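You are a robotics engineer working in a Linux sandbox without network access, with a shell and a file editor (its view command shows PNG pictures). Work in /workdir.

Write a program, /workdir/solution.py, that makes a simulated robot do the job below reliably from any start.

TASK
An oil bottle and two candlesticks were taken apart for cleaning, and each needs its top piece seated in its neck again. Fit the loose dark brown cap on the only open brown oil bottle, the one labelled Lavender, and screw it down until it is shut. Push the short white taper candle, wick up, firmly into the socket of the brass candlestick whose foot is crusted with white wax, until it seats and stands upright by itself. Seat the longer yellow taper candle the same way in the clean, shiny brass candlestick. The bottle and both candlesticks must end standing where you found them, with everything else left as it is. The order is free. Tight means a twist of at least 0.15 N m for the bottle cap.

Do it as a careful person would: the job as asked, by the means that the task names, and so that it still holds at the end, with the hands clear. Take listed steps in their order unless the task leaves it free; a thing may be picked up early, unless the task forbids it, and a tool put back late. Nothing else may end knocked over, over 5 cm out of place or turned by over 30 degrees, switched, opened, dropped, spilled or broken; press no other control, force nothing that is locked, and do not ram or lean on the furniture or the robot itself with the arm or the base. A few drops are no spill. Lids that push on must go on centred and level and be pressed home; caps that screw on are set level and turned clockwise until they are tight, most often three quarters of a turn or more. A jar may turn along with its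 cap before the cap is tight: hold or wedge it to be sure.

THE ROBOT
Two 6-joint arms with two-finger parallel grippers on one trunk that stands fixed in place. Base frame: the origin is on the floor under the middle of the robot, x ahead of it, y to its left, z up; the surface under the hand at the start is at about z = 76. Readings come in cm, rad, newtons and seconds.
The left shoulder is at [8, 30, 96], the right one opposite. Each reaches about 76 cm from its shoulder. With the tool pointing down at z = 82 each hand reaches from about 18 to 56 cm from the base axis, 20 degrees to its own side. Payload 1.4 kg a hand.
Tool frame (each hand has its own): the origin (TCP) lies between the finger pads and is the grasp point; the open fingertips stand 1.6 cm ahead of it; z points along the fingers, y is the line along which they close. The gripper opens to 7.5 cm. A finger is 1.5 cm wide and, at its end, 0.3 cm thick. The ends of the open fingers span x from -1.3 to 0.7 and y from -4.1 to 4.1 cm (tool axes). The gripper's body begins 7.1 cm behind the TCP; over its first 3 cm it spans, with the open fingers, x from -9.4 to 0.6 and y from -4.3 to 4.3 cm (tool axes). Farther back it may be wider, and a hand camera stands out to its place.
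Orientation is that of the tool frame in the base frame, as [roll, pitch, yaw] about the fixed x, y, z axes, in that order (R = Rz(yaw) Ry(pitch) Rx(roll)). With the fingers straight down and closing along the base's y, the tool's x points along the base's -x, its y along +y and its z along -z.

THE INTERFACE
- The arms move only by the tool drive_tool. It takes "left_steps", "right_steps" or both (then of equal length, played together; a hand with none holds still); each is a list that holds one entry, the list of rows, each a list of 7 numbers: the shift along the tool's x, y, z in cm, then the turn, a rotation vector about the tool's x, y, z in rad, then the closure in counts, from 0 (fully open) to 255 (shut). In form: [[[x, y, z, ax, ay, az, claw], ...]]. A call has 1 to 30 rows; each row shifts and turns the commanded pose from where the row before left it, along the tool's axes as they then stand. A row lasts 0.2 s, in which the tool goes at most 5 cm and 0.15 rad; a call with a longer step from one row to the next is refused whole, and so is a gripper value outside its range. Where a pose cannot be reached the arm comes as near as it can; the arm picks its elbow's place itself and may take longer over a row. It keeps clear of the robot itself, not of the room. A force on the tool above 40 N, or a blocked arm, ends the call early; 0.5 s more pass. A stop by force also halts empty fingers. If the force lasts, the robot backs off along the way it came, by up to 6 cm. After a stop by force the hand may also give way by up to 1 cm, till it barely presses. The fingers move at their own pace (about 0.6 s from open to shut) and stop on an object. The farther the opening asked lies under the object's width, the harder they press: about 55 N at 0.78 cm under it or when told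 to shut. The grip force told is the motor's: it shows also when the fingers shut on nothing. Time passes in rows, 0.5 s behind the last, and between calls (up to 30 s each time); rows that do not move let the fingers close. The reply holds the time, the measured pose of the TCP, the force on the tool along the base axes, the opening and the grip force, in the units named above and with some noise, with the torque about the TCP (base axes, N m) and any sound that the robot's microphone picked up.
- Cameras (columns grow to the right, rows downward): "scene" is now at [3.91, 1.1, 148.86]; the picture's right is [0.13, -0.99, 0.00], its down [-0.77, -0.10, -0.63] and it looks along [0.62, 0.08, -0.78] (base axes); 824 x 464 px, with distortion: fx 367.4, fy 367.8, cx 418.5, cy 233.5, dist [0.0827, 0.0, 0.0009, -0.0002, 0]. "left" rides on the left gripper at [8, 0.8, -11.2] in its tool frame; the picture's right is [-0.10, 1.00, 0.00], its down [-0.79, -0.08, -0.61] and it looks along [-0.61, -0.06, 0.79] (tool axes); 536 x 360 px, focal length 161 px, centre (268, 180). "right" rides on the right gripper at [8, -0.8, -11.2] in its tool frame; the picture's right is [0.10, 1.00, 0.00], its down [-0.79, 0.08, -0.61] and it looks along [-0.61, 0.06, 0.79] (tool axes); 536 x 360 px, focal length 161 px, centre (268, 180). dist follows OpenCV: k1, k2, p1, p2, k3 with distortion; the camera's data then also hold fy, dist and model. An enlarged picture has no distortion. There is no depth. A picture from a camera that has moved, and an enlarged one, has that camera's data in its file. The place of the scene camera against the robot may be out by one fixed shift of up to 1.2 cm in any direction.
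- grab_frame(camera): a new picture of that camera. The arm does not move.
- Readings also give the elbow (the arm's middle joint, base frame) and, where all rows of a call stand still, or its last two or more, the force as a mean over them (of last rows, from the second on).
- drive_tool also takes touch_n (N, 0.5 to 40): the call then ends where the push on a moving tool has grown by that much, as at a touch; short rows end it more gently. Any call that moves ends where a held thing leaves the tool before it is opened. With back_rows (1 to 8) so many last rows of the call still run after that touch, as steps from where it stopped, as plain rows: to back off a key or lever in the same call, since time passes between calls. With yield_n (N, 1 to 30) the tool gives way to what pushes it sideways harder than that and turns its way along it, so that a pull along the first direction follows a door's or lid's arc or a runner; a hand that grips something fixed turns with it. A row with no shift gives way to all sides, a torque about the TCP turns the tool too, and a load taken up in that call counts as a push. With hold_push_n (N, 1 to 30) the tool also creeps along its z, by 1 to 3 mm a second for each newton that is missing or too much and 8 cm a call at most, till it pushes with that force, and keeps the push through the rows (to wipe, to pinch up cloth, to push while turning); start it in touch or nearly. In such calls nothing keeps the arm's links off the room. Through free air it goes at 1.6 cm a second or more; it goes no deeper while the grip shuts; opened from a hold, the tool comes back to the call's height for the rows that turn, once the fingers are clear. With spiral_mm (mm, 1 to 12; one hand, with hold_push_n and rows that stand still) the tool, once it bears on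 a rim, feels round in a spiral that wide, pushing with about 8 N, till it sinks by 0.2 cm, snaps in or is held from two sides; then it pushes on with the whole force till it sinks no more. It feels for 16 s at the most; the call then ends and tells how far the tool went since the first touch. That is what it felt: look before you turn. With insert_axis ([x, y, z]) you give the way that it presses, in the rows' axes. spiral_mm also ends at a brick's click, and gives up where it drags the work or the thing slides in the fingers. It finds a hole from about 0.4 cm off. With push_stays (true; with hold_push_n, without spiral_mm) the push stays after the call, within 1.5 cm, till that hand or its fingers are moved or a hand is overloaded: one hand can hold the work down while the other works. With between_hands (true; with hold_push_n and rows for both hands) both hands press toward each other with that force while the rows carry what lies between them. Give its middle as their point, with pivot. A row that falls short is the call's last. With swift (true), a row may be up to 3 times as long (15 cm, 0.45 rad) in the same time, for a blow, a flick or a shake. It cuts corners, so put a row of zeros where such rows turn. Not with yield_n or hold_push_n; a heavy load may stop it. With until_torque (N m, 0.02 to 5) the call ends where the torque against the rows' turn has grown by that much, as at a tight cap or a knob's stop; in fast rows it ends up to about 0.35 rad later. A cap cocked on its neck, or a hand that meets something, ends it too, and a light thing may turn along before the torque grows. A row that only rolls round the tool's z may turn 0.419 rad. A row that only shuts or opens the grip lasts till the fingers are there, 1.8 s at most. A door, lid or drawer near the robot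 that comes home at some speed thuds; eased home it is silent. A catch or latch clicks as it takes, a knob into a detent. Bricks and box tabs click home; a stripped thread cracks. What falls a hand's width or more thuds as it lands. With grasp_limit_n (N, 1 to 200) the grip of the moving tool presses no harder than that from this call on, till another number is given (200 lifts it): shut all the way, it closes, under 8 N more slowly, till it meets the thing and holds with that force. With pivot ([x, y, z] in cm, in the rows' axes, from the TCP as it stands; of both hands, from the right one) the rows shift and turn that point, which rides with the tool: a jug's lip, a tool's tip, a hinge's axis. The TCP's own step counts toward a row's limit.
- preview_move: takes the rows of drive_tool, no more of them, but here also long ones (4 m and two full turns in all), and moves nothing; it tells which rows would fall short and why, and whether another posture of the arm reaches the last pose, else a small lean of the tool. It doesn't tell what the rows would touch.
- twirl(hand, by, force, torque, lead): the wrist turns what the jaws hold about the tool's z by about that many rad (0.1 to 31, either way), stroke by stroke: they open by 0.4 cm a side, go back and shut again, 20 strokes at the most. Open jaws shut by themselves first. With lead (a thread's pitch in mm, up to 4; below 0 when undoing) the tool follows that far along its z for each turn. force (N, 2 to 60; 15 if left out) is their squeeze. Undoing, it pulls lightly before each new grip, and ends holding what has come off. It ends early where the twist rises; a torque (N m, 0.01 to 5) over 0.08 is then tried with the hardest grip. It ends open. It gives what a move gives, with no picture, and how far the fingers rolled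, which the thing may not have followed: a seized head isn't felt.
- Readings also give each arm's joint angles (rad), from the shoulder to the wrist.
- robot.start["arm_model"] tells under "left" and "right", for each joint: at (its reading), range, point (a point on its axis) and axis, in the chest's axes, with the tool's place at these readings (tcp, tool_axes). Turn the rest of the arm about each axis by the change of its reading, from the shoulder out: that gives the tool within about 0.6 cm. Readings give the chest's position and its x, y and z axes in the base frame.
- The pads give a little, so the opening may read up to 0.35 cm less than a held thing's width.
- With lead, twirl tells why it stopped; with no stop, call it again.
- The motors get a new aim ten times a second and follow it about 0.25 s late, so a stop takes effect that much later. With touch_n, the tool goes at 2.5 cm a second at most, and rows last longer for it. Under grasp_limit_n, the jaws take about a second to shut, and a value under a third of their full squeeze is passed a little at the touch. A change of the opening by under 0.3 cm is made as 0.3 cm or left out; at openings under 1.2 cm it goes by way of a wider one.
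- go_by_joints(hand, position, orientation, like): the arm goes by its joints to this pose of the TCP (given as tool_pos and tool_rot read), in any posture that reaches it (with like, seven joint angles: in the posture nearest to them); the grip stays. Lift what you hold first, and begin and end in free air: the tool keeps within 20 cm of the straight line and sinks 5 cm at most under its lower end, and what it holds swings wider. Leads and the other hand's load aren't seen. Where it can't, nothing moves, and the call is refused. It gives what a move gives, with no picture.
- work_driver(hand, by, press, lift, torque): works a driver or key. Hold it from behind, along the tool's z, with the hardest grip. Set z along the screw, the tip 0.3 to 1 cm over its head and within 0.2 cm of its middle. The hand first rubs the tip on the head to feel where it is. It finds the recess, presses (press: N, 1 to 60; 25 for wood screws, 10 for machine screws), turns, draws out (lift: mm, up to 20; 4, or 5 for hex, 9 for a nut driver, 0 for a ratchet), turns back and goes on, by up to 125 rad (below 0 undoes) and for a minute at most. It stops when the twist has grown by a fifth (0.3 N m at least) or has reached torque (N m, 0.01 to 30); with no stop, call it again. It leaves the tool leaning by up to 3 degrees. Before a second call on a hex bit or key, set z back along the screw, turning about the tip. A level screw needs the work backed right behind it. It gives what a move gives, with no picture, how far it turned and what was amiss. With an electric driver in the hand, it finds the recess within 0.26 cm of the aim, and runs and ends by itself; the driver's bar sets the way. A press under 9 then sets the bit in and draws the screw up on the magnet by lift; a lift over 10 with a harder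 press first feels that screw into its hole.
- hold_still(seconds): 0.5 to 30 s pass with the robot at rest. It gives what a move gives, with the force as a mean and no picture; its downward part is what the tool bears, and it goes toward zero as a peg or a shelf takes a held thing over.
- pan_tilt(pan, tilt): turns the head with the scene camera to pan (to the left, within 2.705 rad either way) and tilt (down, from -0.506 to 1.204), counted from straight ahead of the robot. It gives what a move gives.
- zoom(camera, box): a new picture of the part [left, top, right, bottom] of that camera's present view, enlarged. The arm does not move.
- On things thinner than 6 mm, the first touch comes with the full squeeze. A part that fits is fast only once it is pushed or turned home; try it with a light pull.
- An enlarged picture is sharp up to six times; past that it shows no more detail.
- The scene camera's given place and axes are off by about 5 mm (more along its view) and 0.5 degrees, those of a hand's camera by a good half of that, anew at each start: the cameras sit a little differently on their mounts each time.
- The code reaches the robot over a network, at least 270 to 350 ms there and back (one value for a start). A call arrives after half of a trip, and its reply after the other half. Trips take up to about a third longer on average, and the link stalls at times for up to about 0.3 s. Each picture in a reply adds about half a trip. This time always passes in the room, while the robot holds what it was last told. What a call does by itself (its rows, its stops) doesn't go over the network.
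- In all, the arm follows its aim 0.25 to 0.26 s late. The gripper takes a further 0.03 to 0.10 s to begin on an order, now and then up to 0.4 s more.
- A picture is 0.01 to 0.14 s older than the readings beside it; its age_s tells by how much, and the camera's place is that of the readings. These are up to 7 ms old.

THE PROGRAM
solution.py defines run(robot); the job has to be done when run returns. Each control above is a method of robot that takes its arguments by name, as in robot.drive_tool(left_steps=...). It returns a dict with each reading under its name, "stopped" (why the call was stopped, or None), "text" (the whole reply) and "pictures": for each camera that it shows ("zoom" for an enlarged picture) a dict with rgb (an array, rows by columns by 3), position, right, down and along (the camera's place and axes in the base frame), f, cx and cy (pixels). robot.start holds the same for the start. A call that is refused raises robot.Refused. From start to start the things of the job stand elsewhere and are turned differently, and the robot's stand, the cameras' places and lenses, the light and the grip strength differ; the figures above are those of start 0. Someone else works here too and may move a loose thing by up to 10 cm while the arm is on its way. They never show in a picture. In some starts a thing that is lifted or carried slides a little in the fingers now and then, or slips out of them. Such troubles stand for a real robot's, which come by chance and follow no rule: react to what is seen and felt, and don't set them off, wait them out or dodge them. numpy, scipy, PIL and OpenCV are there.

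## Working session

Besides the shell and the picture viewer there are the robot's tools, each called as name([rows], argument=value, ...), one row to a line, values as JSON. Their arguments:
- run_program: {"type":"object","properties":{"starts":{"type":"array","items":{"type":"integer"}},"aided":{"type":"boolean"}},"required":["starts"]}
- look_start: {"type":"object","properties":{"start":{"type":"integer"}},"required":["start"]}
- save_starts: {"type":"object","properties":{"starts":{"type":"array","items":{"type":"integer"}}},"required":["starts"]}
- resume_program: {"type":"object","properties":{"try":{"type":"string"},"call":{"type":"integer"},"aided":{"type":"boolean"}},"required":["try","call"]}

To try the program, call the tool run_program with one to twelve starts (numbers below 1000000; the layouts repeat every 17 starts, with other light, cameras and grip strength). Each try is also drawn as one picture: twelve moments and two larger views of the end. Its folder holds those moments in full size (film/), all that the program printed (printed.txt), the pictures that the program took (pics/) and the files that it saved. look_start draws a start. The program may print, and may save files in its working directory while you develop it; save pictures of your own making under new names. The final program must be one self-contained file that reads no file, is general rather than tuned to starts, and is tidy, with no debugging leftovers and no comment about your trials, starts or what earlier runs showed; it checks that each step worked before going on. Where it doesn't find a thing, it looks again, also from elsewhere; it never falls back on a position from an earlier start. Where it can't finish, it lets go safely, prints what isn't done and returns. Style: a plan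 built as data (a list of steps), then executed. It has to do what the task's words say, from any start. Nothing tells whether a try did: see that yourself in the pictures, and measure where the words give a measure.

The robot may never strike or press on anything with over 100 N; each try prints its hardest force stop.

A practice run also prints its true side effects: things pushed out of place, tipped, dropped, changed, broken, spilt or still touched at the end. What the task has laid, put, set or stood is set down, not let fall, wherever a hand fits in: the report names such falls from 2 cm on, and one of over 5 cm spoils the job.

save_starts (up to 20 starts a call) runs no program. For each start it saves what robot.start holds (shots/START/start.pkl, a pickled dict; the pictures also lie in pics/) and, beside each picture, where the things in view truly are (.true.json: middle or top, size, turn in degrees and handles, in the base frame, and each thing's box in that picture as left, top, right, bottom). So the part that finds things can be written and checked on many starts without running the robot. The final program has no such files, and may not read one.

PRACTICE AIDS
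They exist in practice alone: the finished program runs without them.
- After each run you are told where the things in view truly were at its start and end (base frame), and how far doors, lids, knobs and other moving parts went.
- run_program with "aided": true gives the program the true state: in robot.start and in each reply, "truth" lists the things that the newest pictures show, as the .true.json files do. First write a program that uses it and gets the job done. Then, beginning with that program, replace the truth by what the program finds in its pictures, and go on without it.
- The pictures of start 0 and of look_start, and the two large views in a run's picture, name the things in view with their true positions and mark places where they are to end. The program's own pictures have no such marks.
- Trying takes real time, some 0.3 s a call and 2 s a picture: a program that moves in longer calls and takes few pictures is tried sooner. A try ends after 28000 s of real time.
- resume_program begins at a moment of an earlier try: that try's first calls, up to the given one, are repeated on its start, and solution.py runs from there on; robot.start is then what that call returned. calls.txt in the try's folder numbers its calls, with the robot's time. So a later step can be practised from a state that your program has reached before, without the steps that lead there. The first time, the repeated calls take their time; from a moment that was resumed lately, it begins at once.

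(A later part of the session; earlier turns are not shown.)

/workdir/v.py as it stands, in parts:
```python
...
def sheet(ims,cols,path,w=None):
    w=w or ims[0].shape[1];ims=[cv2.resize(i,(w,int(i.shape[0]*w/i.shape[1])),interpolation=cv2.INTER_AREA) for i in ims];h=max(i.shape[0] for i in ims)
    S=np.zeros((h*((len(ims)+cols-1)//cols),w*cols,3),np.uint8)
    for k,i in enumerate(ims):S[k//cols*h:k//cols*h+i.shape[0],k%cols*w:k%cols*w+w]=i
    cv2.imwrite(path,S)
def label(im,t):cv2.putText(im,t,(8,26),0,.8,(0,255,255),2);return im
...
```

```bash
cd /workdir && cat p2_vision.py
```

```text
# ---------------------------------------------------------------- the things

WORK_AREA = np.array([[22, -52, TABLE], [78, 52, TABLE + 8]])

WOOD = np.array([120, 83, 56])  # the table's colour, on which each camera is balanced

# Bounds on red, green over red, and blue over red.
COLOURS = {
    "white": ((105, 400), (0.85, 1.08), (0.74, 1.12)),
    "wax": ((90, 400), (0.72, 1.10), (0.62, 1.12)),
    "yellow": ((105, 400), (0.76, 1.05), (0.25, 0.70)),
    "brass": ((70, 400), (0.60, 1.05), (0.10, 0.68)),
    "label": ((55, 400), (0.72, 0.96), (0.42, 0.80)),
    "glass": ((-20, 125), (0.65, 1.10), (0.56, 1.20)),
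    "amber": ((45, 400), (0.40, 0.82), (-0.10, 0.38)),
    "brown": ((0, 100), (0.42, 0.82), (0.15, 0.80)),
}


class Shape:
    """A solid of revolution.

    profile: (height, radius) from the foot up; rings: circles that show as edges;
    paint: (from, to, share of the radius, colour); sides: the heights between which its
    outline is round enough to go by; wick: whether one stands out of its top.
    """

    def __init__(self, profile, rings, paint, sides=(0, np.inf), wick=False):
        self.h, self.r = np.array(profile, float).T
        self.height = self.h[-1]
        self.rings, self.paint, self.sides, self.wick = rings, paint, sides, wick

    def part(self, low, high, painted=True):
        """The same solid, of which only what lies between two heights is looked for."""
        part = copy(self)
        part.sides = max(low, self.sides[0]), min(high, self.sides[1])
        part.rings = [ring for ring in self.rings if low <= ring[0] <= high]
        part.paint = [(max(a, low), min(b, high), *rest) for a, b, *rest in self.paint
                      if painted and a <= high and b >= low]
        return part

    def radius(self, h):
        return np.interp(h, self.h, self.r, left=0, right=0)

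    def hides(self, foot, axis, points, eye):
        """Which of the points lie behind this solid."""
        reach = np.geomspace(0.15, 15, 28)[:, None]
        probes = points[:, None] + reach * unit(eye - points)[:, None] - foot
        h = probes @ axis
        out = np.sqrt(np.maximum((probes ** 2).sum(-1) - h ** 2, 0))
        return (out < self.radius(h) - 0.03).any(1)

    def outline(self, foot, axis, eye, step):
        """Points on the edges that the eye sees, and the edges' directions there."""
        rise = (eye - foot) @ axis
        toward = eye - foot - rise * axis
        far, front = np.linalg.norm(toward), unit(toward)
        aside = np.cross(axis, front)
        h = np.arange(self.sides[0] + 0.15, min(self.sides[1], self.height) - 0.1, step)
        r, slope = self.radius(h), (self.radius(h + 0.04) - self.radius(h - 0.04)) / 0.08
        cosine = (r + slope * (rise - h)) / far
        h, r, slope, cosine = (v[np.abs(cosine) < 0.97, None] for v in (h, r, slope, cosine))
        points, tangents = [], []
        for sign in (-1, 1):
            out = cosine * front + sign * np.sqrt(1 - cosine ** 2) * aside
            points.append(foot + h * axis + r * out)
            tangents.append(np.cross(out - slope * axis, points[-1] - eye))
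        for h, r in self.rings:
            angle = np.linspace(0, 2 * np.pi, int(5 * r / step) + 4, endpoint=False)[:, None]
            out = np.cos(angle) * front + np.sin(angle) * aside
            points.append(foot + h * axis + r * out)
            tangents.append(np.cross(axis, out))
        points, tangents = np.vstack(points), unit(np.vstack(tangents))
        seen = ~self.hides(foot, axis, points, eye)
        return points[seen], tangents[seen]

    def spots(self, foot, axis, eye):
        """For each colour, points on the side that faces the eye."""
        front = unit(eye - foot - (eye - foot) @ axis * axis)
        outs = [turned(angle * axis) @ front for angle in (-0.5, 0, 0.5)]
        return [(colour, np.array([foot + h * axis + share * self.radius(h) * out
                                   for h in np.linspace(low, high, 5) for out in outs]))
                for low, high, share, colour in self.paint]


def taper(length, colour):
    return Shape([(0, 0.98), (0.1, 1.05), (length - 0.25, 0.91), (length, 0.76)],
                 [(0.02, 0.98), (length - 0.02, 0.76)], [(0.5, length - 0.5, 1, colour)], wick=True)


BOTTLE = Shape([(0, 1.5), (0.25, 1.7), (5.3, 1.7), (5.6, 1.57), (5.9, 1.4), (6.15, 1.1),
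                (6.35, 0.91), (8, 0.92)],
               [(0.47, 1.7), (5.23, 1.7), (8, 0.93), (8, 0.66)],
               [(0.9, 4.8, 1, "label"), (5.5, 7.7, 1, "glass")])
CAP = Shape([(0, 1.34), (0.55, 1.35), (0.58, 1.32), (2.2, 1.32)],
            [(0, 1.34), (0.17, 1.35), (0.55, 1.35), (2.15, 1.33)],
            [(0.3, 0.42, 1, "amber"), (0.8, 1.9, 1, "brown"), (2.2, 2.2, 0.3, "glass")])
CANDLESTICK = Shape([(0, 5.2), (0.7, 5.2), (2.5, 2.2), (3.5, 1.7), (5.5, 1.6), (6.5, 1.4), (8, 1.6),
                     (9, 1.55), (10, 1.35), (11.4, 0.72), (11.8, 1.0), (12.2, 1.3), (12.6, 0.8),
                     (12.9, 0.9), (13.2, 1.45), (15.1, 1.45), (15.65, 2.15), (15.8, 2.15)],
                    [(15.8, 2.15), (15.8, 1.15)],
                    [(8, 10.5, 1, "brass"), (15.8, 15.8, 0.77, "brass")], sides=(6.5, 15.2))


class Thing:
    """Where a thing is: its foot and axis, kept in the hand's axes while it is held.

    home: its foot and axis where it was lifted, with the hand's attitude there.
    """

    def __init__(self, name, shape):
        self.name, self.shape = name, shape
        self.holder = self.where = self.home = None

    def frame(self):
        return (self.holder.p, self.holder.R) if self.holder else (np.zeros(3), np.eye(3))

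    def place(self, foot, axis):
        p, R = self.frame()
        self.where = (foot - p) @ R, axis @ R

    @property
    def axis(self):
        return self.frame()[1] @ self.where[1]

    def at(self, height):
        p, R = self.frame()
        return p + R @ (self.where[0] + height * self.where[1])

    @property
    def middle(self):
        return self.at(self.shape.height / 2)

    def balls(self):
        """Spheres (x, y, z, radius) that stand for it when room is checked."""
        heights = np.linspace(0.9, self.shape.height - 0.9, int(self.shape.height / 1.2) + 1)
        balls = [np.r_[self.at(h), min(self.shape.radius([h - 0.9, h, h + 0.9]).max(), 2.2)]
                 for h in heights]
        if self.shape.r[0] > 2.2:
            balls += [np.r_[self.at(0.3) + self.shape.r[0] * level(angle), 1.2]
                      for angle in np.arange(16) * np.pi / 8]
        return np.array(balls)

    def rest(self):
        """Takes it that the thing stands or lies on the table, where it is."""
        if self.axis[2] > 0.7:
            self.place(at_height(self.middle, TABLE), UP)
        else:
            self.place(at_height(self.at(0), TABLE + self.shape.r.max()),
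                       level(heading_of(self.axis)))

    def pass_to(self, holder):
        foot, axis = self.at(0), self.axis
        self.holder = holder
        self.place(foot, axis)


# ---------------------------------------------------------------- seeing

ON_TABLE = np.array([2, 2, 0.03, 0.01, 0.01, 0.08])  # the doubt about a thing at rest
STILL_THERE, FOUND = 0.33, 0.48  # the scores at which a fit is believed


class Camera:
    """A camera's place and lens."""

    def __init__(self, data):
        self.eye = np.array(data["position"], float)
        self.axes = np.c_[data["right"], data["down"], data["along"]]
        self.f, self.centre = data["f"], np.array([data["cx"], data["cy"]])
        self.bulge = data["dist"][0] if "dist" in data else 0.0
        self.size = np.array(data["rgb"].shape[1::-1])

    def balance(self, rgb):
        """The gain for each colour channel, from a picture that shows the table."""
        points = np.mgrid[37:48:0.5, -45:45:0.5, TABLE:TABLE + 1].reshape(3, -1).T
        pixels = np.rint(self.project(points)).astype(int)
        u, v = pixels[((pixels >= 0) & (pixels < self.size)).all(1)].T
        seen = cv2.blur(np.asarray(rgb, np.float32), (3, 3))[v, u]
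        wood = seen[(seen[:, 0] > 50) & (seen[:, 2] < 0.7 * seen[:, 0])]
        return WOOD / np.median(wood, 0) if len(wood) > 50 else np.ones(3)

    def project(self, points):
        v = (points - self.eye) @ self.axes
        v = v[..., :2] / np.maximum(v[..., 2:], 0.5)
        return v * (1 + self.bulge * (v ** 2).sum(-1, keepdims=True)) * self.f + self.centre

    def ray(self, pixel):
        return self.axes @ np.r_[(pixel - self.centre) / self.f, 1]

    def scale(self, point):
        """Pixels for a centimetre at that point."""
        return self.f / max((point - self.eye) @ self.axes[:, 2], 2)

    def box_around(self, points, margin):
        """The part of the view, in the view's own proportions, that shows these points."""
        pixels = self.project(points)
        low, high = pixels.min(0), pixels.max(0)
        half = (high - low) / 2 + margin * self.scale(points.mean(0))
        half = np.clip((half / self.size).max(), 1 / 12, 0.5) * self.size
        middle = np.clip((low + high) / 2, half, self.size - half)
        return [float(v) for v in (*(middle - half), *(middle + half))]


class Picture(Camera):
    """A picture, in which shapes are searched for and fitted by their edges and colours.

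    gain: the camera's colour balance; lowest: the slope below the camera's axis from which the
    hand blocks the view.
    """

    def __init__(self, data, gain, lowest):
        super().__init__(data)
        self.gain = gain
        self.limit = np.minimum(self.size - 3, [np.inf, self.centre[1] + lowest * self.f])
        self.rgb = cv2.GaussianBlur(np.asarray(data["rgb"], np.float32), (0, 0), 0.9)
        self.fields, self.tints = {}, {}

    def inside(self, pixels):
        return ((pixels > 2) & (pixels < self.limit)).all(-1)

    def reduced(self, shrink):
        return cv2.GaussianBlur(self.rgb, (0, 0), 0.45 * shrink)[::shrink, ::shrink]

    def field(self, shrink):
        """Edge strength (up to one) and doubled direction, as complex numbers."""
        if shrink not in self.fields:
            gy, gx = np.gradient(np.log(self.reduced(shrink) + 12), axis=(0, 1))
            doubled = ((gx + 1j * gy) ** 2).sum(-1)
            floor = 6 * np.median(np.abs(doubled)) + 1e-3
            self.fields[shrink] = (doubled / (np.abs(doubled) + floor)).astype(np.complex64)
        return self.fields[shrink]

    def tint(self, colour):
        """How well each pixel has this colour."""
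        if colour not in self.tints:
            balanced = np.minimum(self.rgb * self.gain, 255 * self.gain.min())
            red, green, blue = np.moveaxis(balanced + 1, -1, 0)
            fits = 1
            for value, (low, high), soft in zip((red, green / red, blue / red), COLOURS[colour],
                                                (25, 0.05, 0.08)):
                fits = fits * np.clip(np.minimum(value - low, high - value) / soft + 0.5, 0, 1)
            self.tints[colour] = fits
        return self.tints[colour]

    def edges(self, shape, foot, axis, step, others=()):
        """The shape's visible edge points, their pixels, and their normals in the picture."""
        points, tangents = shape.outline(foot, axis, self.eye, step)
        pixels = self.project(points)
        along = unit(self.project(points + 0.01 * tangents) - pixels + 1e-9)
        seen = self.inside(pixels)
        for other in others:
            seen &= ~other.shape.hides(other.at(0), other.axis, points, self.eye)
        return points[seen], pixels[seen], along[seen, ::-1] * [1, -1]

    def colours(self, shape, foot, axis):
        """Each of the shape's colours that is in view, with pixels that should show it."""
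        spots = [(colour, self.project(points))
                 for colour, points in shape.spots(foot, axis, self.eye)]
        return [(colour, pixels[self.inside(pixels)]) for colour, pixels in spots
                if self.inside(pixels).any()]

    def scan(self, shape, foot, axis, reach, grain, others=()):
        """The best match among shifts across the picture: its score and its shift in pixels."""
        scale = self.scale(foot + axis * shape.height / 2)
        shrink = max(1, int(round(grain * scale)))
        n = int(reach * scale / shrink)

        def windows(image, pixels):
            padded = np.pad(image, n + 1)
            u, v = np.rint(np.clip(pixels, 0, self.size - 1) / shrink).astype(int).T + 1
            view = np.lib.stride_tricks.sliding_window_view(padded, (2 * n + 1,) * 2)
            return view[np.minimum(v, len(view) - 1), np.minimum(u, view.shape[1] - 1)]

        painted = np.mean([windows(self.tint(colour)[::shrink, ::shrink], pixels).mean(0)
                           for colour, pixels in self.colours(shape, foot, axis)] or [1], 0)
        if painted.max() < 0.15:
            return 0, np.zeros(2)
        _, pixels, normals = self.edges(shape, foot, axis, 0.35, others)
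        if len(pixels) < 8:
            return 0, np.zeros(2)
        facing = ((normals @ [1, -1j]) ** 2).astype(np.complex64)
        score = np.tensordot(facing, windows(self.field(shrink), pixels), 1).real / len(pixels)
        score *= 0.4 + 0.6 * painted
        v, u = np.unravel_index(score.argmax(), score.shape)
        return score.max(), (np.array([u, v]) - n) * shrink

    def offsets(self, pixels, normals, span):
        """How far along each normal the nearest clear edge lies, and how clear it is."""
        t = np.arange(-2 * span - 2, 2 * span + 3) * 0.75
        line = pixels[:, None] + t[:, None] * normals[:, None]
        aside = (normals[:, ::-1] * [1, -1])[:, None]
        colour = sum(cv2.remap(self.rgb, (line + k * aside).astype(np.float32), None,
                               cv2.INTER_LINEAR, borderMode=cv2.BORDER_REPLICATE)
                     for k in (-2, 0, 2)) / 3
        slope = np.linalg.norm(colour[:, 2:] - colour[:, :-2], axis=-1)
        before, here, after = slope[:, :-2], slope[:, 1:-1], slope[:, 2:]
        contrast = here / (colour[:, 2:-2].mean(-1) + 25)
        clear = contrast ** 2 / (contrast ** 2 + 0.08 ** 2) * (here >= np.maximum(before, after))
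        found = t[2:-2] + 0.375 * (after - before) / np.maximum(2 * here - before - after, 1e-3)
        best = (clear * np.exp(-0.5 * (t[2:-2] / span) ** 2)).argmax(1)
        rows = np.arange(len(pixels))
        return np.clip(found[rows, best], t[0], t[-1]), clear[rows, best]

    def fit(self, shape, start, expected, doubt, others=()):
        """Draws the shape onto the picture's edges; gives its score, foot and axis.

        doubt: how far it may be from the expected pose, in shifts and turns about x, y, z.
        """
        (foot, axis), half = start, shape.height / 2
        for span in (6, 6, 4, 4, 3, 3, 2, 2):
            points, pixels, normals = self.edges(shape, foot, axis, 0.15, others)
            if len(points) < 20:
                return 0, foot, axis
            offset, clear = self.offsets(pixels, normals, span)
            middle = foot + half * axis
            moves = [*np.eye(3), *(np.cross(a, points - middle) for a in np.eye(3))]
            J = np.array([((self.project(points + 1e-3 * move) - pixels) * normals).sum(1)
                          for move in moves]).T / 1e-3
            astray = np.r_[middle - expected[0] - half * expected[1], np.cross(expected[1], axis)]
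            step = np.zeros(6)
            for _ in range(4):
                weight = 0.1 * clear / (1 + ((offset - J @ step) / (0.4 * span)) ** 2) ** 2
                step = np.linalg.solve((J.T * weight) @ J + np.diag(1 / doubt ** 2),
                                       (J.T * weight) @ offset - astray / doubt ** 2)
            axis = turned(step[3:]) @ axis
            foot = middle + step[:3] - half * axis
        return self.rate(shape, foot, axis, others), foot, axis

    def rate(self, shape, foot, axis, others=()):
        """How well the picture bears out this pose, from 0 to 1."""
        _, pixels, normals = self.edges(shape, foot, axis, 0.15, others)
        if len(pixels) < 20:
            return 0
        u, v = np.rint(pixels).astype(int).T
        edges = (self.field(1)[v, u] * (normals @ [1, -1j]) ** 2).real.mean()
        painted = np.mean([self.share(*spots) for spots in self.colours(shape, foot, axis)] or [1])
        return edges * (0.4 + 0.6 * painted)

    def share(self, colour, pixels):
        """The share of these pixels that shows the colour."""
        u, v = np.rint(np.clip(pixels, 0, self.size - 1)).astype(int).T
        return self.tint(colour)[v, u].mean()

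    def thread(self, end, axis):
        """How clearly a thin dark line stands out of an end, from 0 to 1."""
        along, across = np.mgrid[-0.5:1.1:0.07, -0.6:0.61:0.05][..., None]
        pixels = self.project(end + along * axis + across * unit(np.cross(axis, end - self.eye)))
        grey = cv2.remap(self.rgb.mean(-1) + 10, pixels.astype(np.float32), None, cv2.INTER_LINEAR,
                         borderMode=cv2.BORDER_REPLICATE)
        dark = 1 - grey[:, 4:-4] / np.minimum(grey[:, :-8], grey[:, 8:])
        return cv2.blur(dark * self.inside(pixels[:, 4:-4]), (1, 5)).max()

    def wick(self, shape, foot, axis):
        """How much more clearly a wick shows at the shape's top than at its foot."""
        if not shape.wick:
            return 0
        return self.thread(foot + shape.height * axis, axis) - self.thread(foot, -axis)

    def locate(self, shape, foot, axis, doubt, others=()):
        """Finds a shape near its expected pose; gives its score, foot and axis."""
        half = shape.height / 2
        middle = foot + half * axis
        sight, distance = unit(middle - self.eye), np.linalg.norm(middle - self.eye)
        reach, tilt = 2 * doubt[:3].max(), 2 * doubt[3:].max()
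        leaders, followers = [], []  # the best trial at each distance, and the others
        for depth in spread(reach, 0.07 * distance):
            trials = []
            for angle in spread(tilt, 0.25 / half):
                centre, leaning = middle + depth * sight, turned(angle * sight) @ axis
                for within in (reach, 0.8)[:1 + (reach > 2)]:
                    score, shift = self.scan(shape, centre - half * leaning, leaning, within, 0.12,
                                             others)
                    centre = centre + self.axes[:, :2] @ shift / self.scale(centre)
                trials.append((score, centre - half * leaning, leaning))
            trials.sort(key=lambda trial: -trial[0])
            leaders += trials[:1]
            followers += trials[1:]
        followers.sort(key=lambda trial: -trial[0])
        fits = [self.fit(shape, trial[1:], (foot, axis), doubt, others)
                for trial in leaders + followers[:5]]
        # A stripe can pass for the outline of a farther thing, so a change of distance costs.
        return max(((score - 2.5 * ((at + half * along - middle) @ sight / distance) ** 2,
                     at, along) for score, at, along in fits), key=lambda fitted: fitted[0])

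    def sweep(self, shape, axes, height):
        """Likely poses of a shape anywhere on the table, with its middle at this height."""
        half, trials = shape.height / 2, []
        for x in np.arange(WORK_AREA[0, 0] + 4, WORK_AREA[1, 0], 8):
            for y in np.arange(WORK_AREA[0, 1] + 4, WORK_AREA[1, 1], 8):
                tile = np.array([x, y, height])
                if not self.inside(self.project(tile)):
                    continue
                for axis in axes:
                    score, shift = self.scan(shape, tile - half * axis, axis, 5, 0.25)
                    ray = self.ray(self.project(tile) + shift)
                    trials.append((score, self.eye + ray * (height - self.eye[2]) / ray[2], axis))
        best = []
        for score, middle, axis in sorted(trials, key=lambda trial: -trial[0]):
            if len(best) < 6 and score > 0 and all(np.linalg.norm(middle - other) > 3
                                                   for other, _ in best):
                best.append((middle, axis))
        poses = [(middle - half * axis, axis) for middle, axis in best]
        return sorted((self.fit(shape, pose, pose, ON_TABLE) for pose in poses),
                      key=lambda fitted: -fitted[0])


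def spread(reach, step):
    """Evenly spaced values around zero."""
    n = int(reach / step + 0.5)
    return np.arange(-n, n + 1) * step


def doubt(shift, tilt, height=None):
    """How far a pose may be off, in cm and degrees."""
    return np.r_[shift, shift, height or shift, [rad(tilt)] * 3]


class Eyes:
    """The three cameras. An arm stands for its hand's camera, None for the head's."""

    def __init__(self, body):
        self.body = body
        pictures = body.robot.start["pictures"]
        self.names = {body.left: "left", body.right: "right", None: "scene"}
        self.cameras = {arm: Camera(pictures[name]) for arm, name in self.names.items()}
        self.gains = {arm: self.cameras[arm].balance(pictures[name]["rgb"])
                      for arm, name in self.names.items()}
        self.mounts = {arm: ((camera.eye - arm.p) @ arm.R, arm.R.T @ camera.axes)
                       for arm, camera in self.cameras.items() if arm}

    def turn_head(self, pan, tilt):
        self.body.call("pan_tilt", pan=pan, tilt=tilt)
        reply = self.body.call("grab_frame", camera="scene")
        self.cameras[None] = Camera(reply["pictures"]["scene"])

    def picture(self, arm, points, margin):
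        """An enlarged picture that shows these points with a margin around them."""
        camera = self.cameras[arm]
        if arm:
            place, axes = self.mounts[arm]
            camera.eye, camera.axes = arm.p + arm.R @ place, arm.R @ axes
        reply = self.body.call("zoom", camera=self.names[arm],
                               box=camera.box_around(np.array(points), margin))
        return Picture(reply["pictures"]["zoom"], self.gains[arm], 0.41 if arm else np.inf)

    @staticmethod
    def find(picture, thing, doubt, others=(), part=None, slack=0, least=STILL_THERE):
        """Updates a thing's place from the picture, if it is there.

        Its distance from the camera changes only by what the picture shows beyond the slack.
        """
        score, foot, axis = picture.locate(part or thing.shape, thing.at(0), thing.axis, doubt,
                                           others)
        if score < least:
            raise Trouble(f"the {thing.name} is not seen where it was")
        known = np.linalg.norm(np.cross(thing.at(0) - picture.eye, thing.axis))
        seen = np.linalg.norm(np.cross(foot - picture.eye, axis))
        thing.place(foot + (foot - picture.eye) * np.clip(known - seen, -slack, slack) / seen, axis)

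    def look(self, arm, thing, doubt, least=STILL_THERE):
        """Updates a thing's place from a new picture, if it is there and the right way round."""
        ends = [thing.at(0), thing.at(thing.shape.height)]
        picture = self.picture(arm, ends, thing.shape.r.max() + 2 * doubt[0])
        self.find(picture, thing, doubt, least=least)
        if picture.wick(thing.shape, thing.at(0), thing.axis) < -0.1:
            thing.place(thing.at(thing.shape.height), -thing.axis)
            raise Trouble(f"the {thing.name} lies the other way round")

    def overview(self, arm):
        (x0, y0, z0), (x1, y1, z1) = WORK_AREA
        return self.picture(arm, [(x0, y0, z0), (x0, y1, z0), (x1, y0, z1), (x1, y1, z1)], 0)

    def search(self, arm, overview, shape, count=1):
        """Foot, axis and picture for what a close look bears out of the overview's hints."""
        if shape.wick:
            axes, height = [level(angle) for angle in np.arange(18) * np.pi / 18], shape.r.max()
        else:
            axes, height = [UP], shape.height / 2
        found = []
        for _, foot, axis in overview.sweep(shape, axes, TABLE + height)[:count + 3]:
            top = foot + shape.height * axis
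            picture = self.picture(arm, [foot, top], shape.r.max() + 1.5)
            poses = [(foot, axis), (top, -axis)][:1 + shape.wick]
            score, foot, axis = max((picture.locate(shape, *pose, ON_TABLE) for pose in poses),
                                    key=lambda fit: fit[0] + 2 * picture.wick(shape, *fit[1:]))
            if score > FOUND:
                found.append((foot, axis, picture))
            if len(found) == count:
                break
        return found


def is_waxy(foot, _, picture):
    """Whether much of a candlestick's foot is white."""
    points = np.array([foot + 1.3 * UP + r * level(angle)
                       for r in (2.8, 3.6) for angle in np.linspace(0, 2 * np.pi, 40)])
    return picture.share("wax", picture.project(points)) > 0.2
```

```bash
cd /workdir && ls runs/045_start830007/pics | grep png | tr '\n' ' '; echo; grep -n "zoom\|go_by" runs/045_start830007/calls.txt | cut -c1-150 | head -70
```

```text
000_left.png 000_right.png 000_scene.png 010_scene.png 011_zoom.png 012_zoom.png 013_zoom.png 014_zoom.png 015_zoom.png 017_zoom.png 019_zoom.png 024_zoom.png 026_zoom.png 037_scene.png 038_zoom.png 039_zoom.png 040_zoom.png 041_zoom.png 042_zoom.png 043_zoom.png 045_zoom.png 049_zoom.png 051_zoom.png 063_scene.png 064_zoom.png 065_zoom.png 066_zoom.png 067_zoom.png 068_zoom.png 069_zoom.png 071_zoom.png 075_zoom.png 077_zoom.png 088_zoom.png 090_zoom.png 100_zoom.png 103_zoom.png 113_zoom.png 115_zoom.png 127_zoom.png 129_zoom.png 138_zoom.png 150_scene.png 151_zoom.png 152_zoom.png 153_zoom.png 154_zoom.png 155_zoom.png 158_zoom.png 161_zoom.png 170_zoom.png 172_zoom.png 181_zoom.png 183_zoom.png 193_zoom.png 195_zoom.png 202_zoom.png 213_scene.png 214_zoom.png 215_zoom.png 216_zoom.png 217_zoom.png 218_zoom.png 221_zoom.png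 223_zoom.png 232_zoom.png 235_zoom.png 245_zoom.png 247_zoom.png 254_zoom.png 257_zoom.png 273_zoom.png 289_zoom.png 299_zoom.png 304_zoom.png 306_zoom.png 314_zoom.png 322_scene.png 323_zoom.png 324_zoom.png 325_zoom.png 326_zoom.png 327_zoom.png 328_zoom.png 329_zoom.png 330_zoom.png 331_zoom.png 332_zoom.png 335_zoom.png 337_zoom.png 350_zoom.png 352_zoom.png 359_zoom.png 361_zoom.png 373_scene.png 374_zoom.png 376_scene.png 377_zoom.png 378_zoom.png 379_zoom.png 380_zoom.png 381_zoom.png 382_zoom.png 383_zoom.png 384_zoom.png 387_zoom.png 389_zoom.png 401_zoom.png 403_zoom.png 413_scene.png 414_zoom.png 415_zoom.png 416_zoom.png 417_zoom.png 418_zoom.png 419_zoom.png 420_zoom.png 421_zoom.png 424_zoom.png 426_zoom.png 433_zoom.png 435_zoom.png 448_scene.png 449_zoom.png 
9:9 14.9 s zoom
10:10 16.0 s zoom
11:11 17.1 s zoom
12:12 19.0 s zoom
13:13 20.9 s zoom
14:14 26.2 s zoom
15:15 33.7 s zoom
18:18 42.0 s zoom
20:20 46.5 s zoom
29:29 65.2 s zoom
30:30 66.1 s zoom
31:31 67.2 s zoom
32:32 68.4 s zoom
33:33 69.4 s zoom
34:34 70.5 s zoom
35:35 71.9 s zoom
38:38 79.6 s zoom
40:40 83.8 s zoom
50:50 103.7 s zoom
51:51 104.8 s zoom
52:52 105.8 s zoom
53:53 106.9 s zoom
54:54 108.2 s zoom
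55:55 109.3 s zoom
56:56 110.6 s zoom
59:59 118.0 s zoom
61:61 122.3 s zoom
69:69 141.1 s zoom
71:71 145.5 s zoom
79:79 162.3 s zoom
81:81 166.7 s zoom
89:89 186.1 s zoom
91:91 190.1 s zoom
101:101 206.8 s zoom
103:103 210.3 s zoom
111:111 222.5 s zoom
122:122 246.9 s zoom
123:123 248.1 s zoom
124:124 249.2 s zoom
125:125 250.5 s zoom
126:126 251.7 s zoom
129:129 258.7 s zoom
131:131 263.1 s zoom
139:139 282.8 s zoom
141:141 286.3 s zoom
149:149 300.6 s zoom
151:151 303.9 s zoom
160:160 319.6 s zoom
162:162 322.8 s zoom
168:168 332.5 s zoom
179:179 357.1 s zoom
180:180 358.2 s zoom
181:181 359.6 s zoom
182:182 360.7 s zoom
183:183 362.1 s zoom
186:186 369.6 s zoom
188:188 373.8 s zoom
196:196 393.7 s zoom
198:198 397.5 s zoom
208:208 414.2 s zoom
210:210 417.2 s zoom
216:216 427.2 s zoom
219:219 433.4 s zoom
234:234 458.7 s zoom
249:249 484.1 s zoom
258:258 496.5 s zoom
263:263 504.4 s zoom
265:265 508.2 s zoom
272:272 527.3 s zoom
281:281 544.0 s zoom
```

View /workdir/runs/045_start830007/film.png

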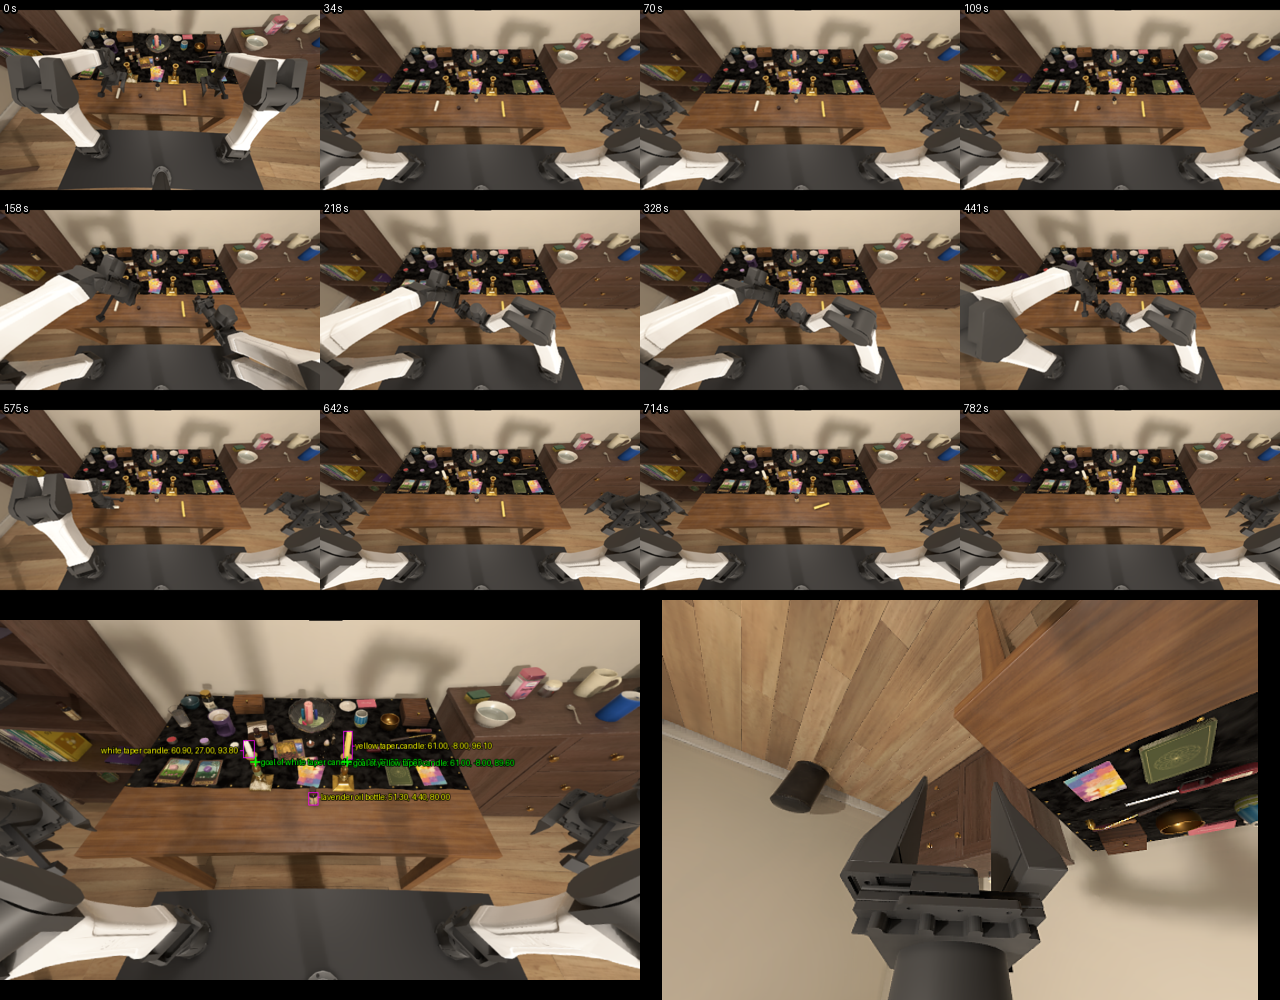

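```bash
cd /workdir && cat > t10.py <<'E'
from v import *
d='runs/045_start830007/pics/'
ns=['088','090','113','115','127','129','138','181','183','193','195','202','245','247','254','257','273','289','299','304']
sheet([label(cv2.imread(d+n+'_zoom.png'),n) for n in ns],4,'view/a.png',450)
E
python3 t10.py
```

```text
(no output)
```

View /workdir/view/a.png

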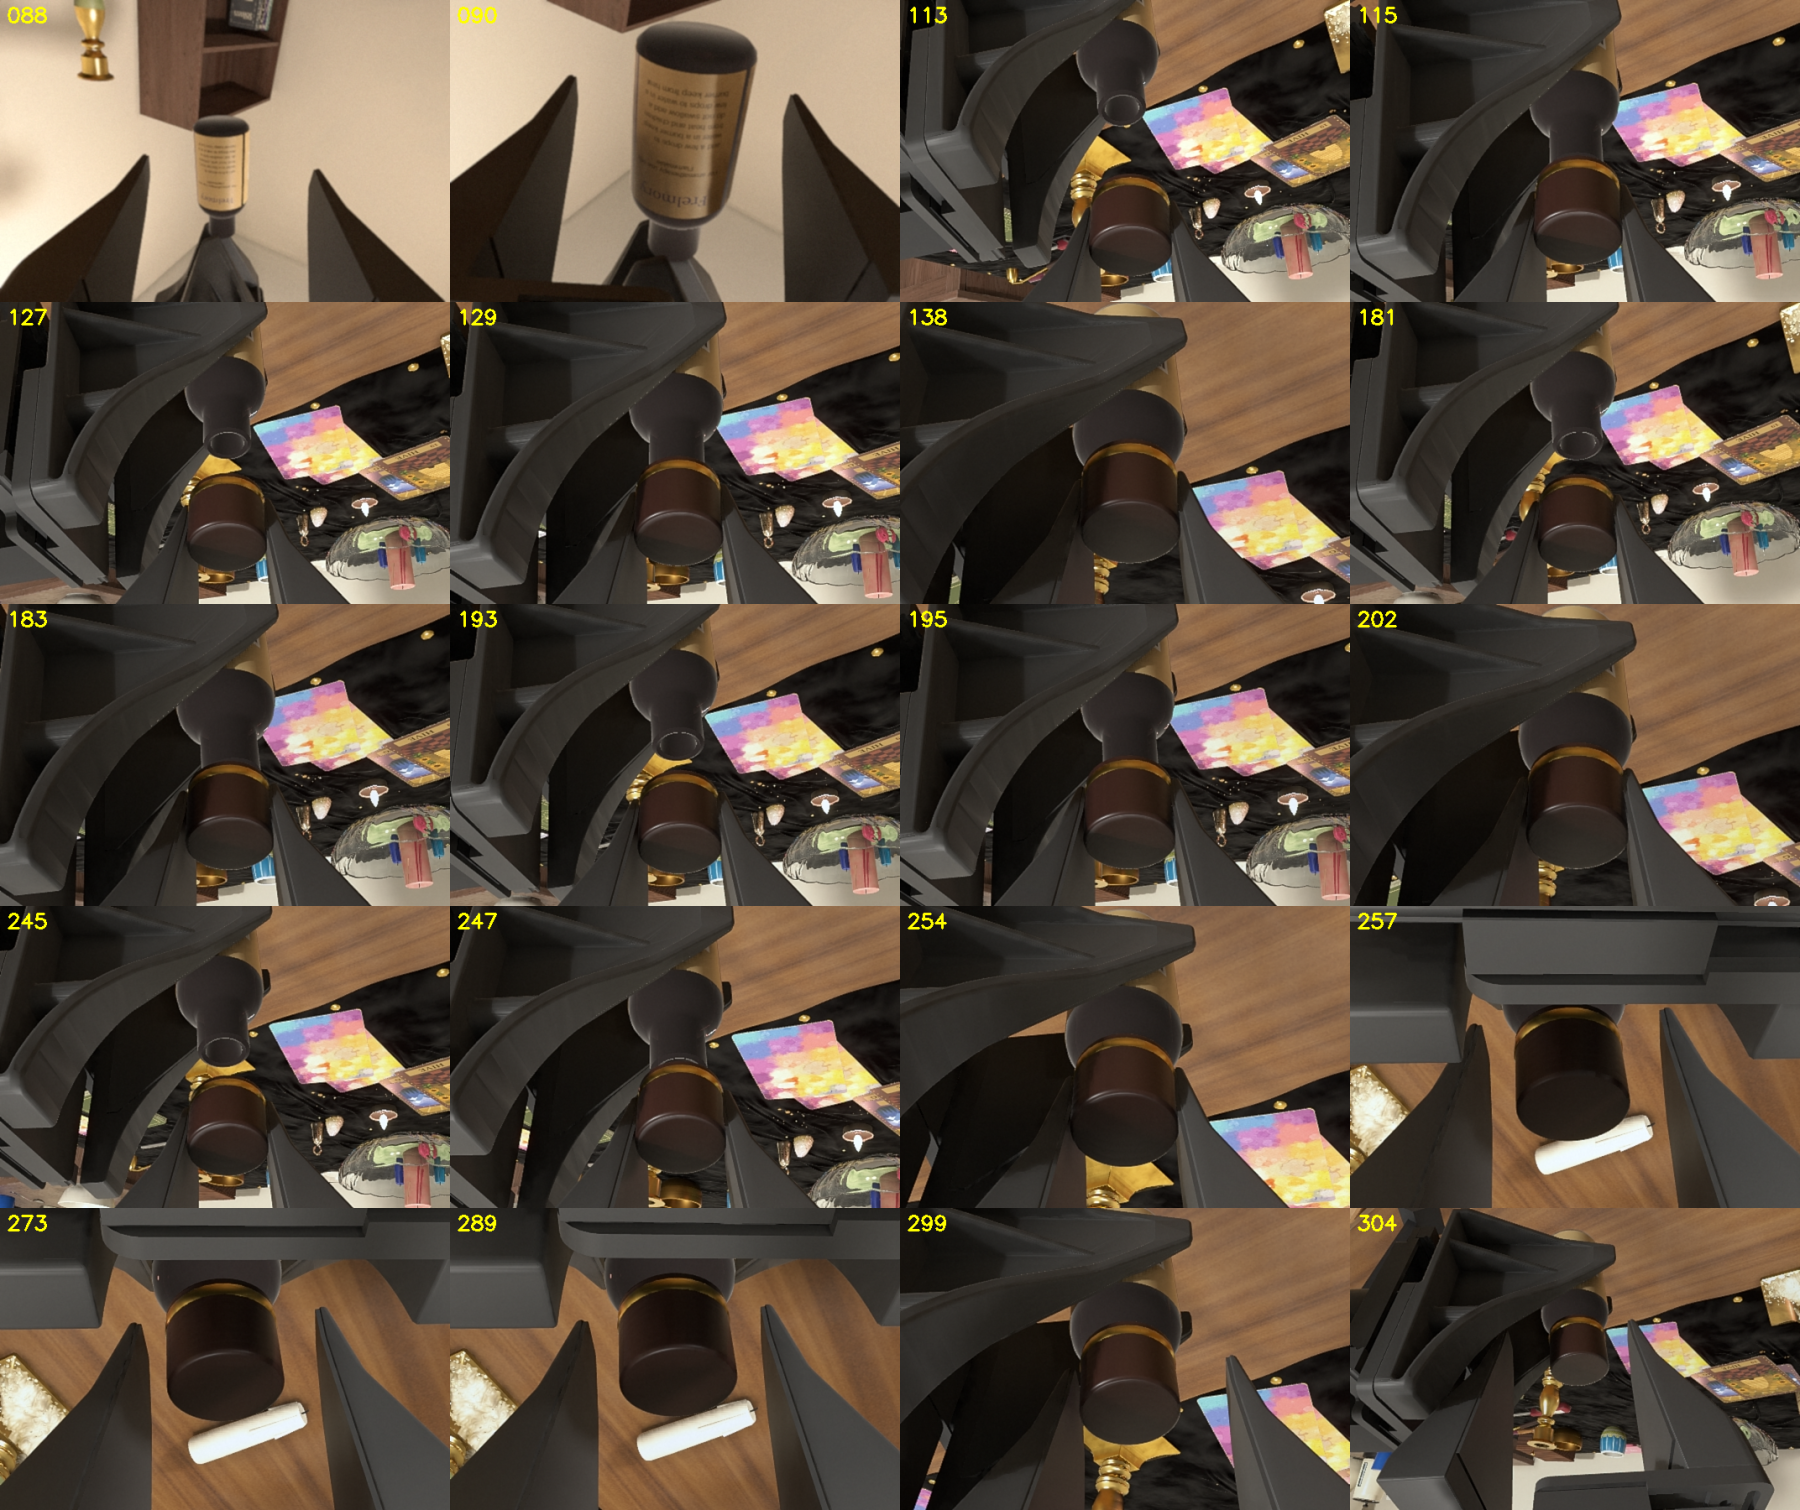

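```bash
cd /workdir && cat log.py | head -80; ls runs | grep -c . ; ls runs/*/recs.pkl | wc -l; ls runs/*/recs.pkl | tail -40 | tr '\n' ' '
```

```text
# ======== development logging (not part of the final program)
import pickle,time,traceback,json,sys,io
np.set_printoptions(precision=2,suppress=True,linewidth=190)
DEV=json.load(open('/workdir/dev.json'))
TRUE={'oil bottle':'lavender oil bottle','cap':'bottle cap','white candle':'white taper candle','yellow candle':'yellow taper candle','waxy candlestick':'waxy candlestick','shiny candlestick':'brass candlestick'}
G=dict(n=0,truth={},pic=0,recs=[],job=None,quiet=False)
def say(*a):
    if not G['quiet']:print(*a)
_call=Body.call
def call(self,control,**a):
    G['n']+=1;G['cam']=a.get('camera',G.get('cam'));r=_call(self,control,**a);G['t']=r.get('time_s',G.get('t'));G['pic']+=len(r.get('pictures',{}))
    for t in r.get('truth',[]):
        if 'centre' in t and (t['name']!='bottle cap' or t['centre'][0]<76):G['truth'][t['name']]=t
    ex=[l for l in r['text'].split('\n') if l and not l.startswith(('left_','right_','left joints','right joints','chest','head','time'))] if control=='drive_tool' else []
    if r.get('stopped') or ex:print('   !',G['n'],str(r.get('stopped'))[:70],[e for e in ex if not e.startswith('stop')],self.left.p,self.right.p)
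    return r
Body.call=call
def tr(name):
    t=G['truth'].get(TRUE[name]);return '' if not t else '%s y%d t%d'%(t['centre'],t['yaw'],t['tilt'])
_loc=Picture.locate
def locate(self,shape,foot,axis,d,others=()):
    s,f,a=_loc(self,shape,foot,axis,d,others)
    th=[x for x in G['job'].things if x.shape.h is shape.h or np.array_equal(x.shape.h,shape.h)];th=min(th,key=lambda x:np.linalg.norm(x.at(0)-foot) if x.where else 99)
    m=f+a*shape.height/2;T=G['truth'].get(TRUE[th.name])
    say('   %s%d %-13s %.2f mid %s moved %s lean %s turned %.1f | %s'%('$' if self.eye[2]>135 else '#',G['n'],th.name[:13],s,m,m-foot-axis*shape.height/2,np.degrees(a[:2]).round(1) if a[2]>.7 else np.degrees([heading_of(a),a[2]]).round(1),np.degrees(np.linalg.norm(np.cross(a,axis))),tr(th.name)))
    G['recs'].append(dict(cam=G.get('cam'),n=G['n'],name=th.name,step=G.get('step'),eye=self.eye,f=self.f,centre=self.centre,foot=foot,axis=axis,doubt=d,shape=dict(shape.__dict__),others=[(o.name,o.at(0),o.axis) for o in others],out=(s,f,a),true=T))
    return s,f,a
Picture.locate=locate
def wrap(cls,name,post):
    f=getattr(cls,name)
    def g(self,*a,**k):
        r=f(self,*a,**k);post(self,r,*a,**k);return r
    setattr(cls,name,g)
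def pair(A):
    J=G['job'];return ('cap','oil bottle') if J.bottle.holder else ('white candle','waxy candlestick') if A.sign>0 else ('yellow candle','shiny candlestick')
_st=Job.still_held
def st(t):
    if t.holder.opening<1:print('   ! slipped',t.name,t.holder.p)
    _st(t)
Job.still_held=staticmethod(st)
wrap(Arm,'fingers',lambda A,r,o,force=200:o==0 and say('   grip',A.side,A.p,r))
G['tw']=[]
wrap(Job,'turn_about',lambda J,r,p,a,h,free=True:free or G['tw'].append((J.capper.torque-J.keeper.torque)@a/2))
wrap(Job,'stroke',lambda J,r,f:say('   stroke twist','/'.join('%.2f'%t for t in G['tw'][-3 if r else -1:]),'heading',round(np.degrees(wrapped(heading_of(J.capper.R[:,1])-np.pi/2))),tr('cap'),tr('oil bottle')))
wrap(Arm,'press',lambda A,r,*a:say('   pressed',A.p,*map(tr,pair(A))))
wrap(Arm,'follow',lambda A,r,path,free=True:free or say('   ~contact',A.side,A.p,'off',A.p-A.aim()[0],*map(tr,pair(A))))
wrap(Picture,'wick',lambda P,r,sh,*a:sh.wick and say('   $wick %.2f'%r))
wrap(Job,'cap_height',lambda J,r,arm:say('   cap height %.2f'%r))
wrap(Job,'hook',lambda J,r,piece,*a:say('   hook depth %.2f'%r,*map(tr,pair(piece.holder))))
class Pk(pickle.Pickler):
    def persistent_id(s,o):
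        if o is G['robot']:return 'robot'
        if isinstance(o,type) and globals().get(o.__name__) is o and o.__module__==Job.__module__:return o.__name__
        for k in ('BOTTLE','CAP','CANDLESTICK'):
            if o is globals()[k]:return k
class Un(pickle.Unpickler):
    def persistent_load(s,k):return G['robot'] if k=='robot' else globals()[k]
def dump():
    J=G['job']
    with open('state_%d.pkl'%G['n'],'wb') as f:Pk(f).dump((J.__dict__,G['n'],G['truth']))
for nm in 'lift_bottle hand_over lift_cap fit_cap screw_cap take_back put_back check_bottle turn_candle lift_candle seat_candle check_candle search'.split():
    def mk(nm,f):
        def g(self,*a):
            G['step']=nm;print('--',nm,'call',G['n'],'t',G.get('t'))
            if nm!='search':dump()
            try:return f(self,*a)
            except Trouble as e:
                if DEV.get('stop'):print('TROUBLE',e);dump();raise KeyboardInterrupt
                raise
        return g
    setattr(Job,nm,mk(nm,getattr(Job,nm)))
_init=Job.__init__
def init(self,robot):
    G['job']=self
    if DEV.get('resume'):
        d,G['n'],G['truth']=Un(open('/workdir/runs/%s/state_%d.pkl'%tuple(DEV['resume']),'rb')).load();self.__dict__.update(d)
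        def skip():del self.free_hands
        self.free_hands=skip
123
61
runs/033_start12/recs.pkl runs/034_start101/recs.pkl runs/034_start102/recs.pkl runs/034_start103/recs.pkl runs/034_start104/recs.pkl runs/034_start105/recs.pkl runs/034_start106/recs.pkl runs/034_start107/recs.pkl runs/034_start108/recs.pkl runs/034_start109/recs.pkl runs/034_start110/recs.pkl runs/034_start111/recs.pkl runs/034_start112/recs.pkl runs/038_start103/recs.pkl runs/038_start104/recs.pkl runs/038_start109/recs.pkl runs/038_start201/recs.pkl runs/038_start202/recs.pkl runs/038_start205/recs.pkl runs/038_start217/recs.pkl runs/038_start227/recs.pkl runs/038_start232/recs.pkl runs/038_start240/recs.pkl runs/038_start244/recs.pkl runs/038_start246/recs.pkl runs/039_start227/recs.pkl runs/040_start227/recs.pkl runs/041_start244/recs.pkl runs/041_start300/recs.pkl runs/041_start301/recs.pkl runs/041_start302/recs.pkl runs/041_start303/recs.pkl runs/041_start304/recs.pkl runs/041_start305/recs.pkl runs/041_start306/recs.pkl runs/041_start307/recs.pkl runs/041_start308/recs.pkl runs/041_start309/recs.pkl runs/041_start310/recs.pkl runs/042_start300/recs.pkl 
```

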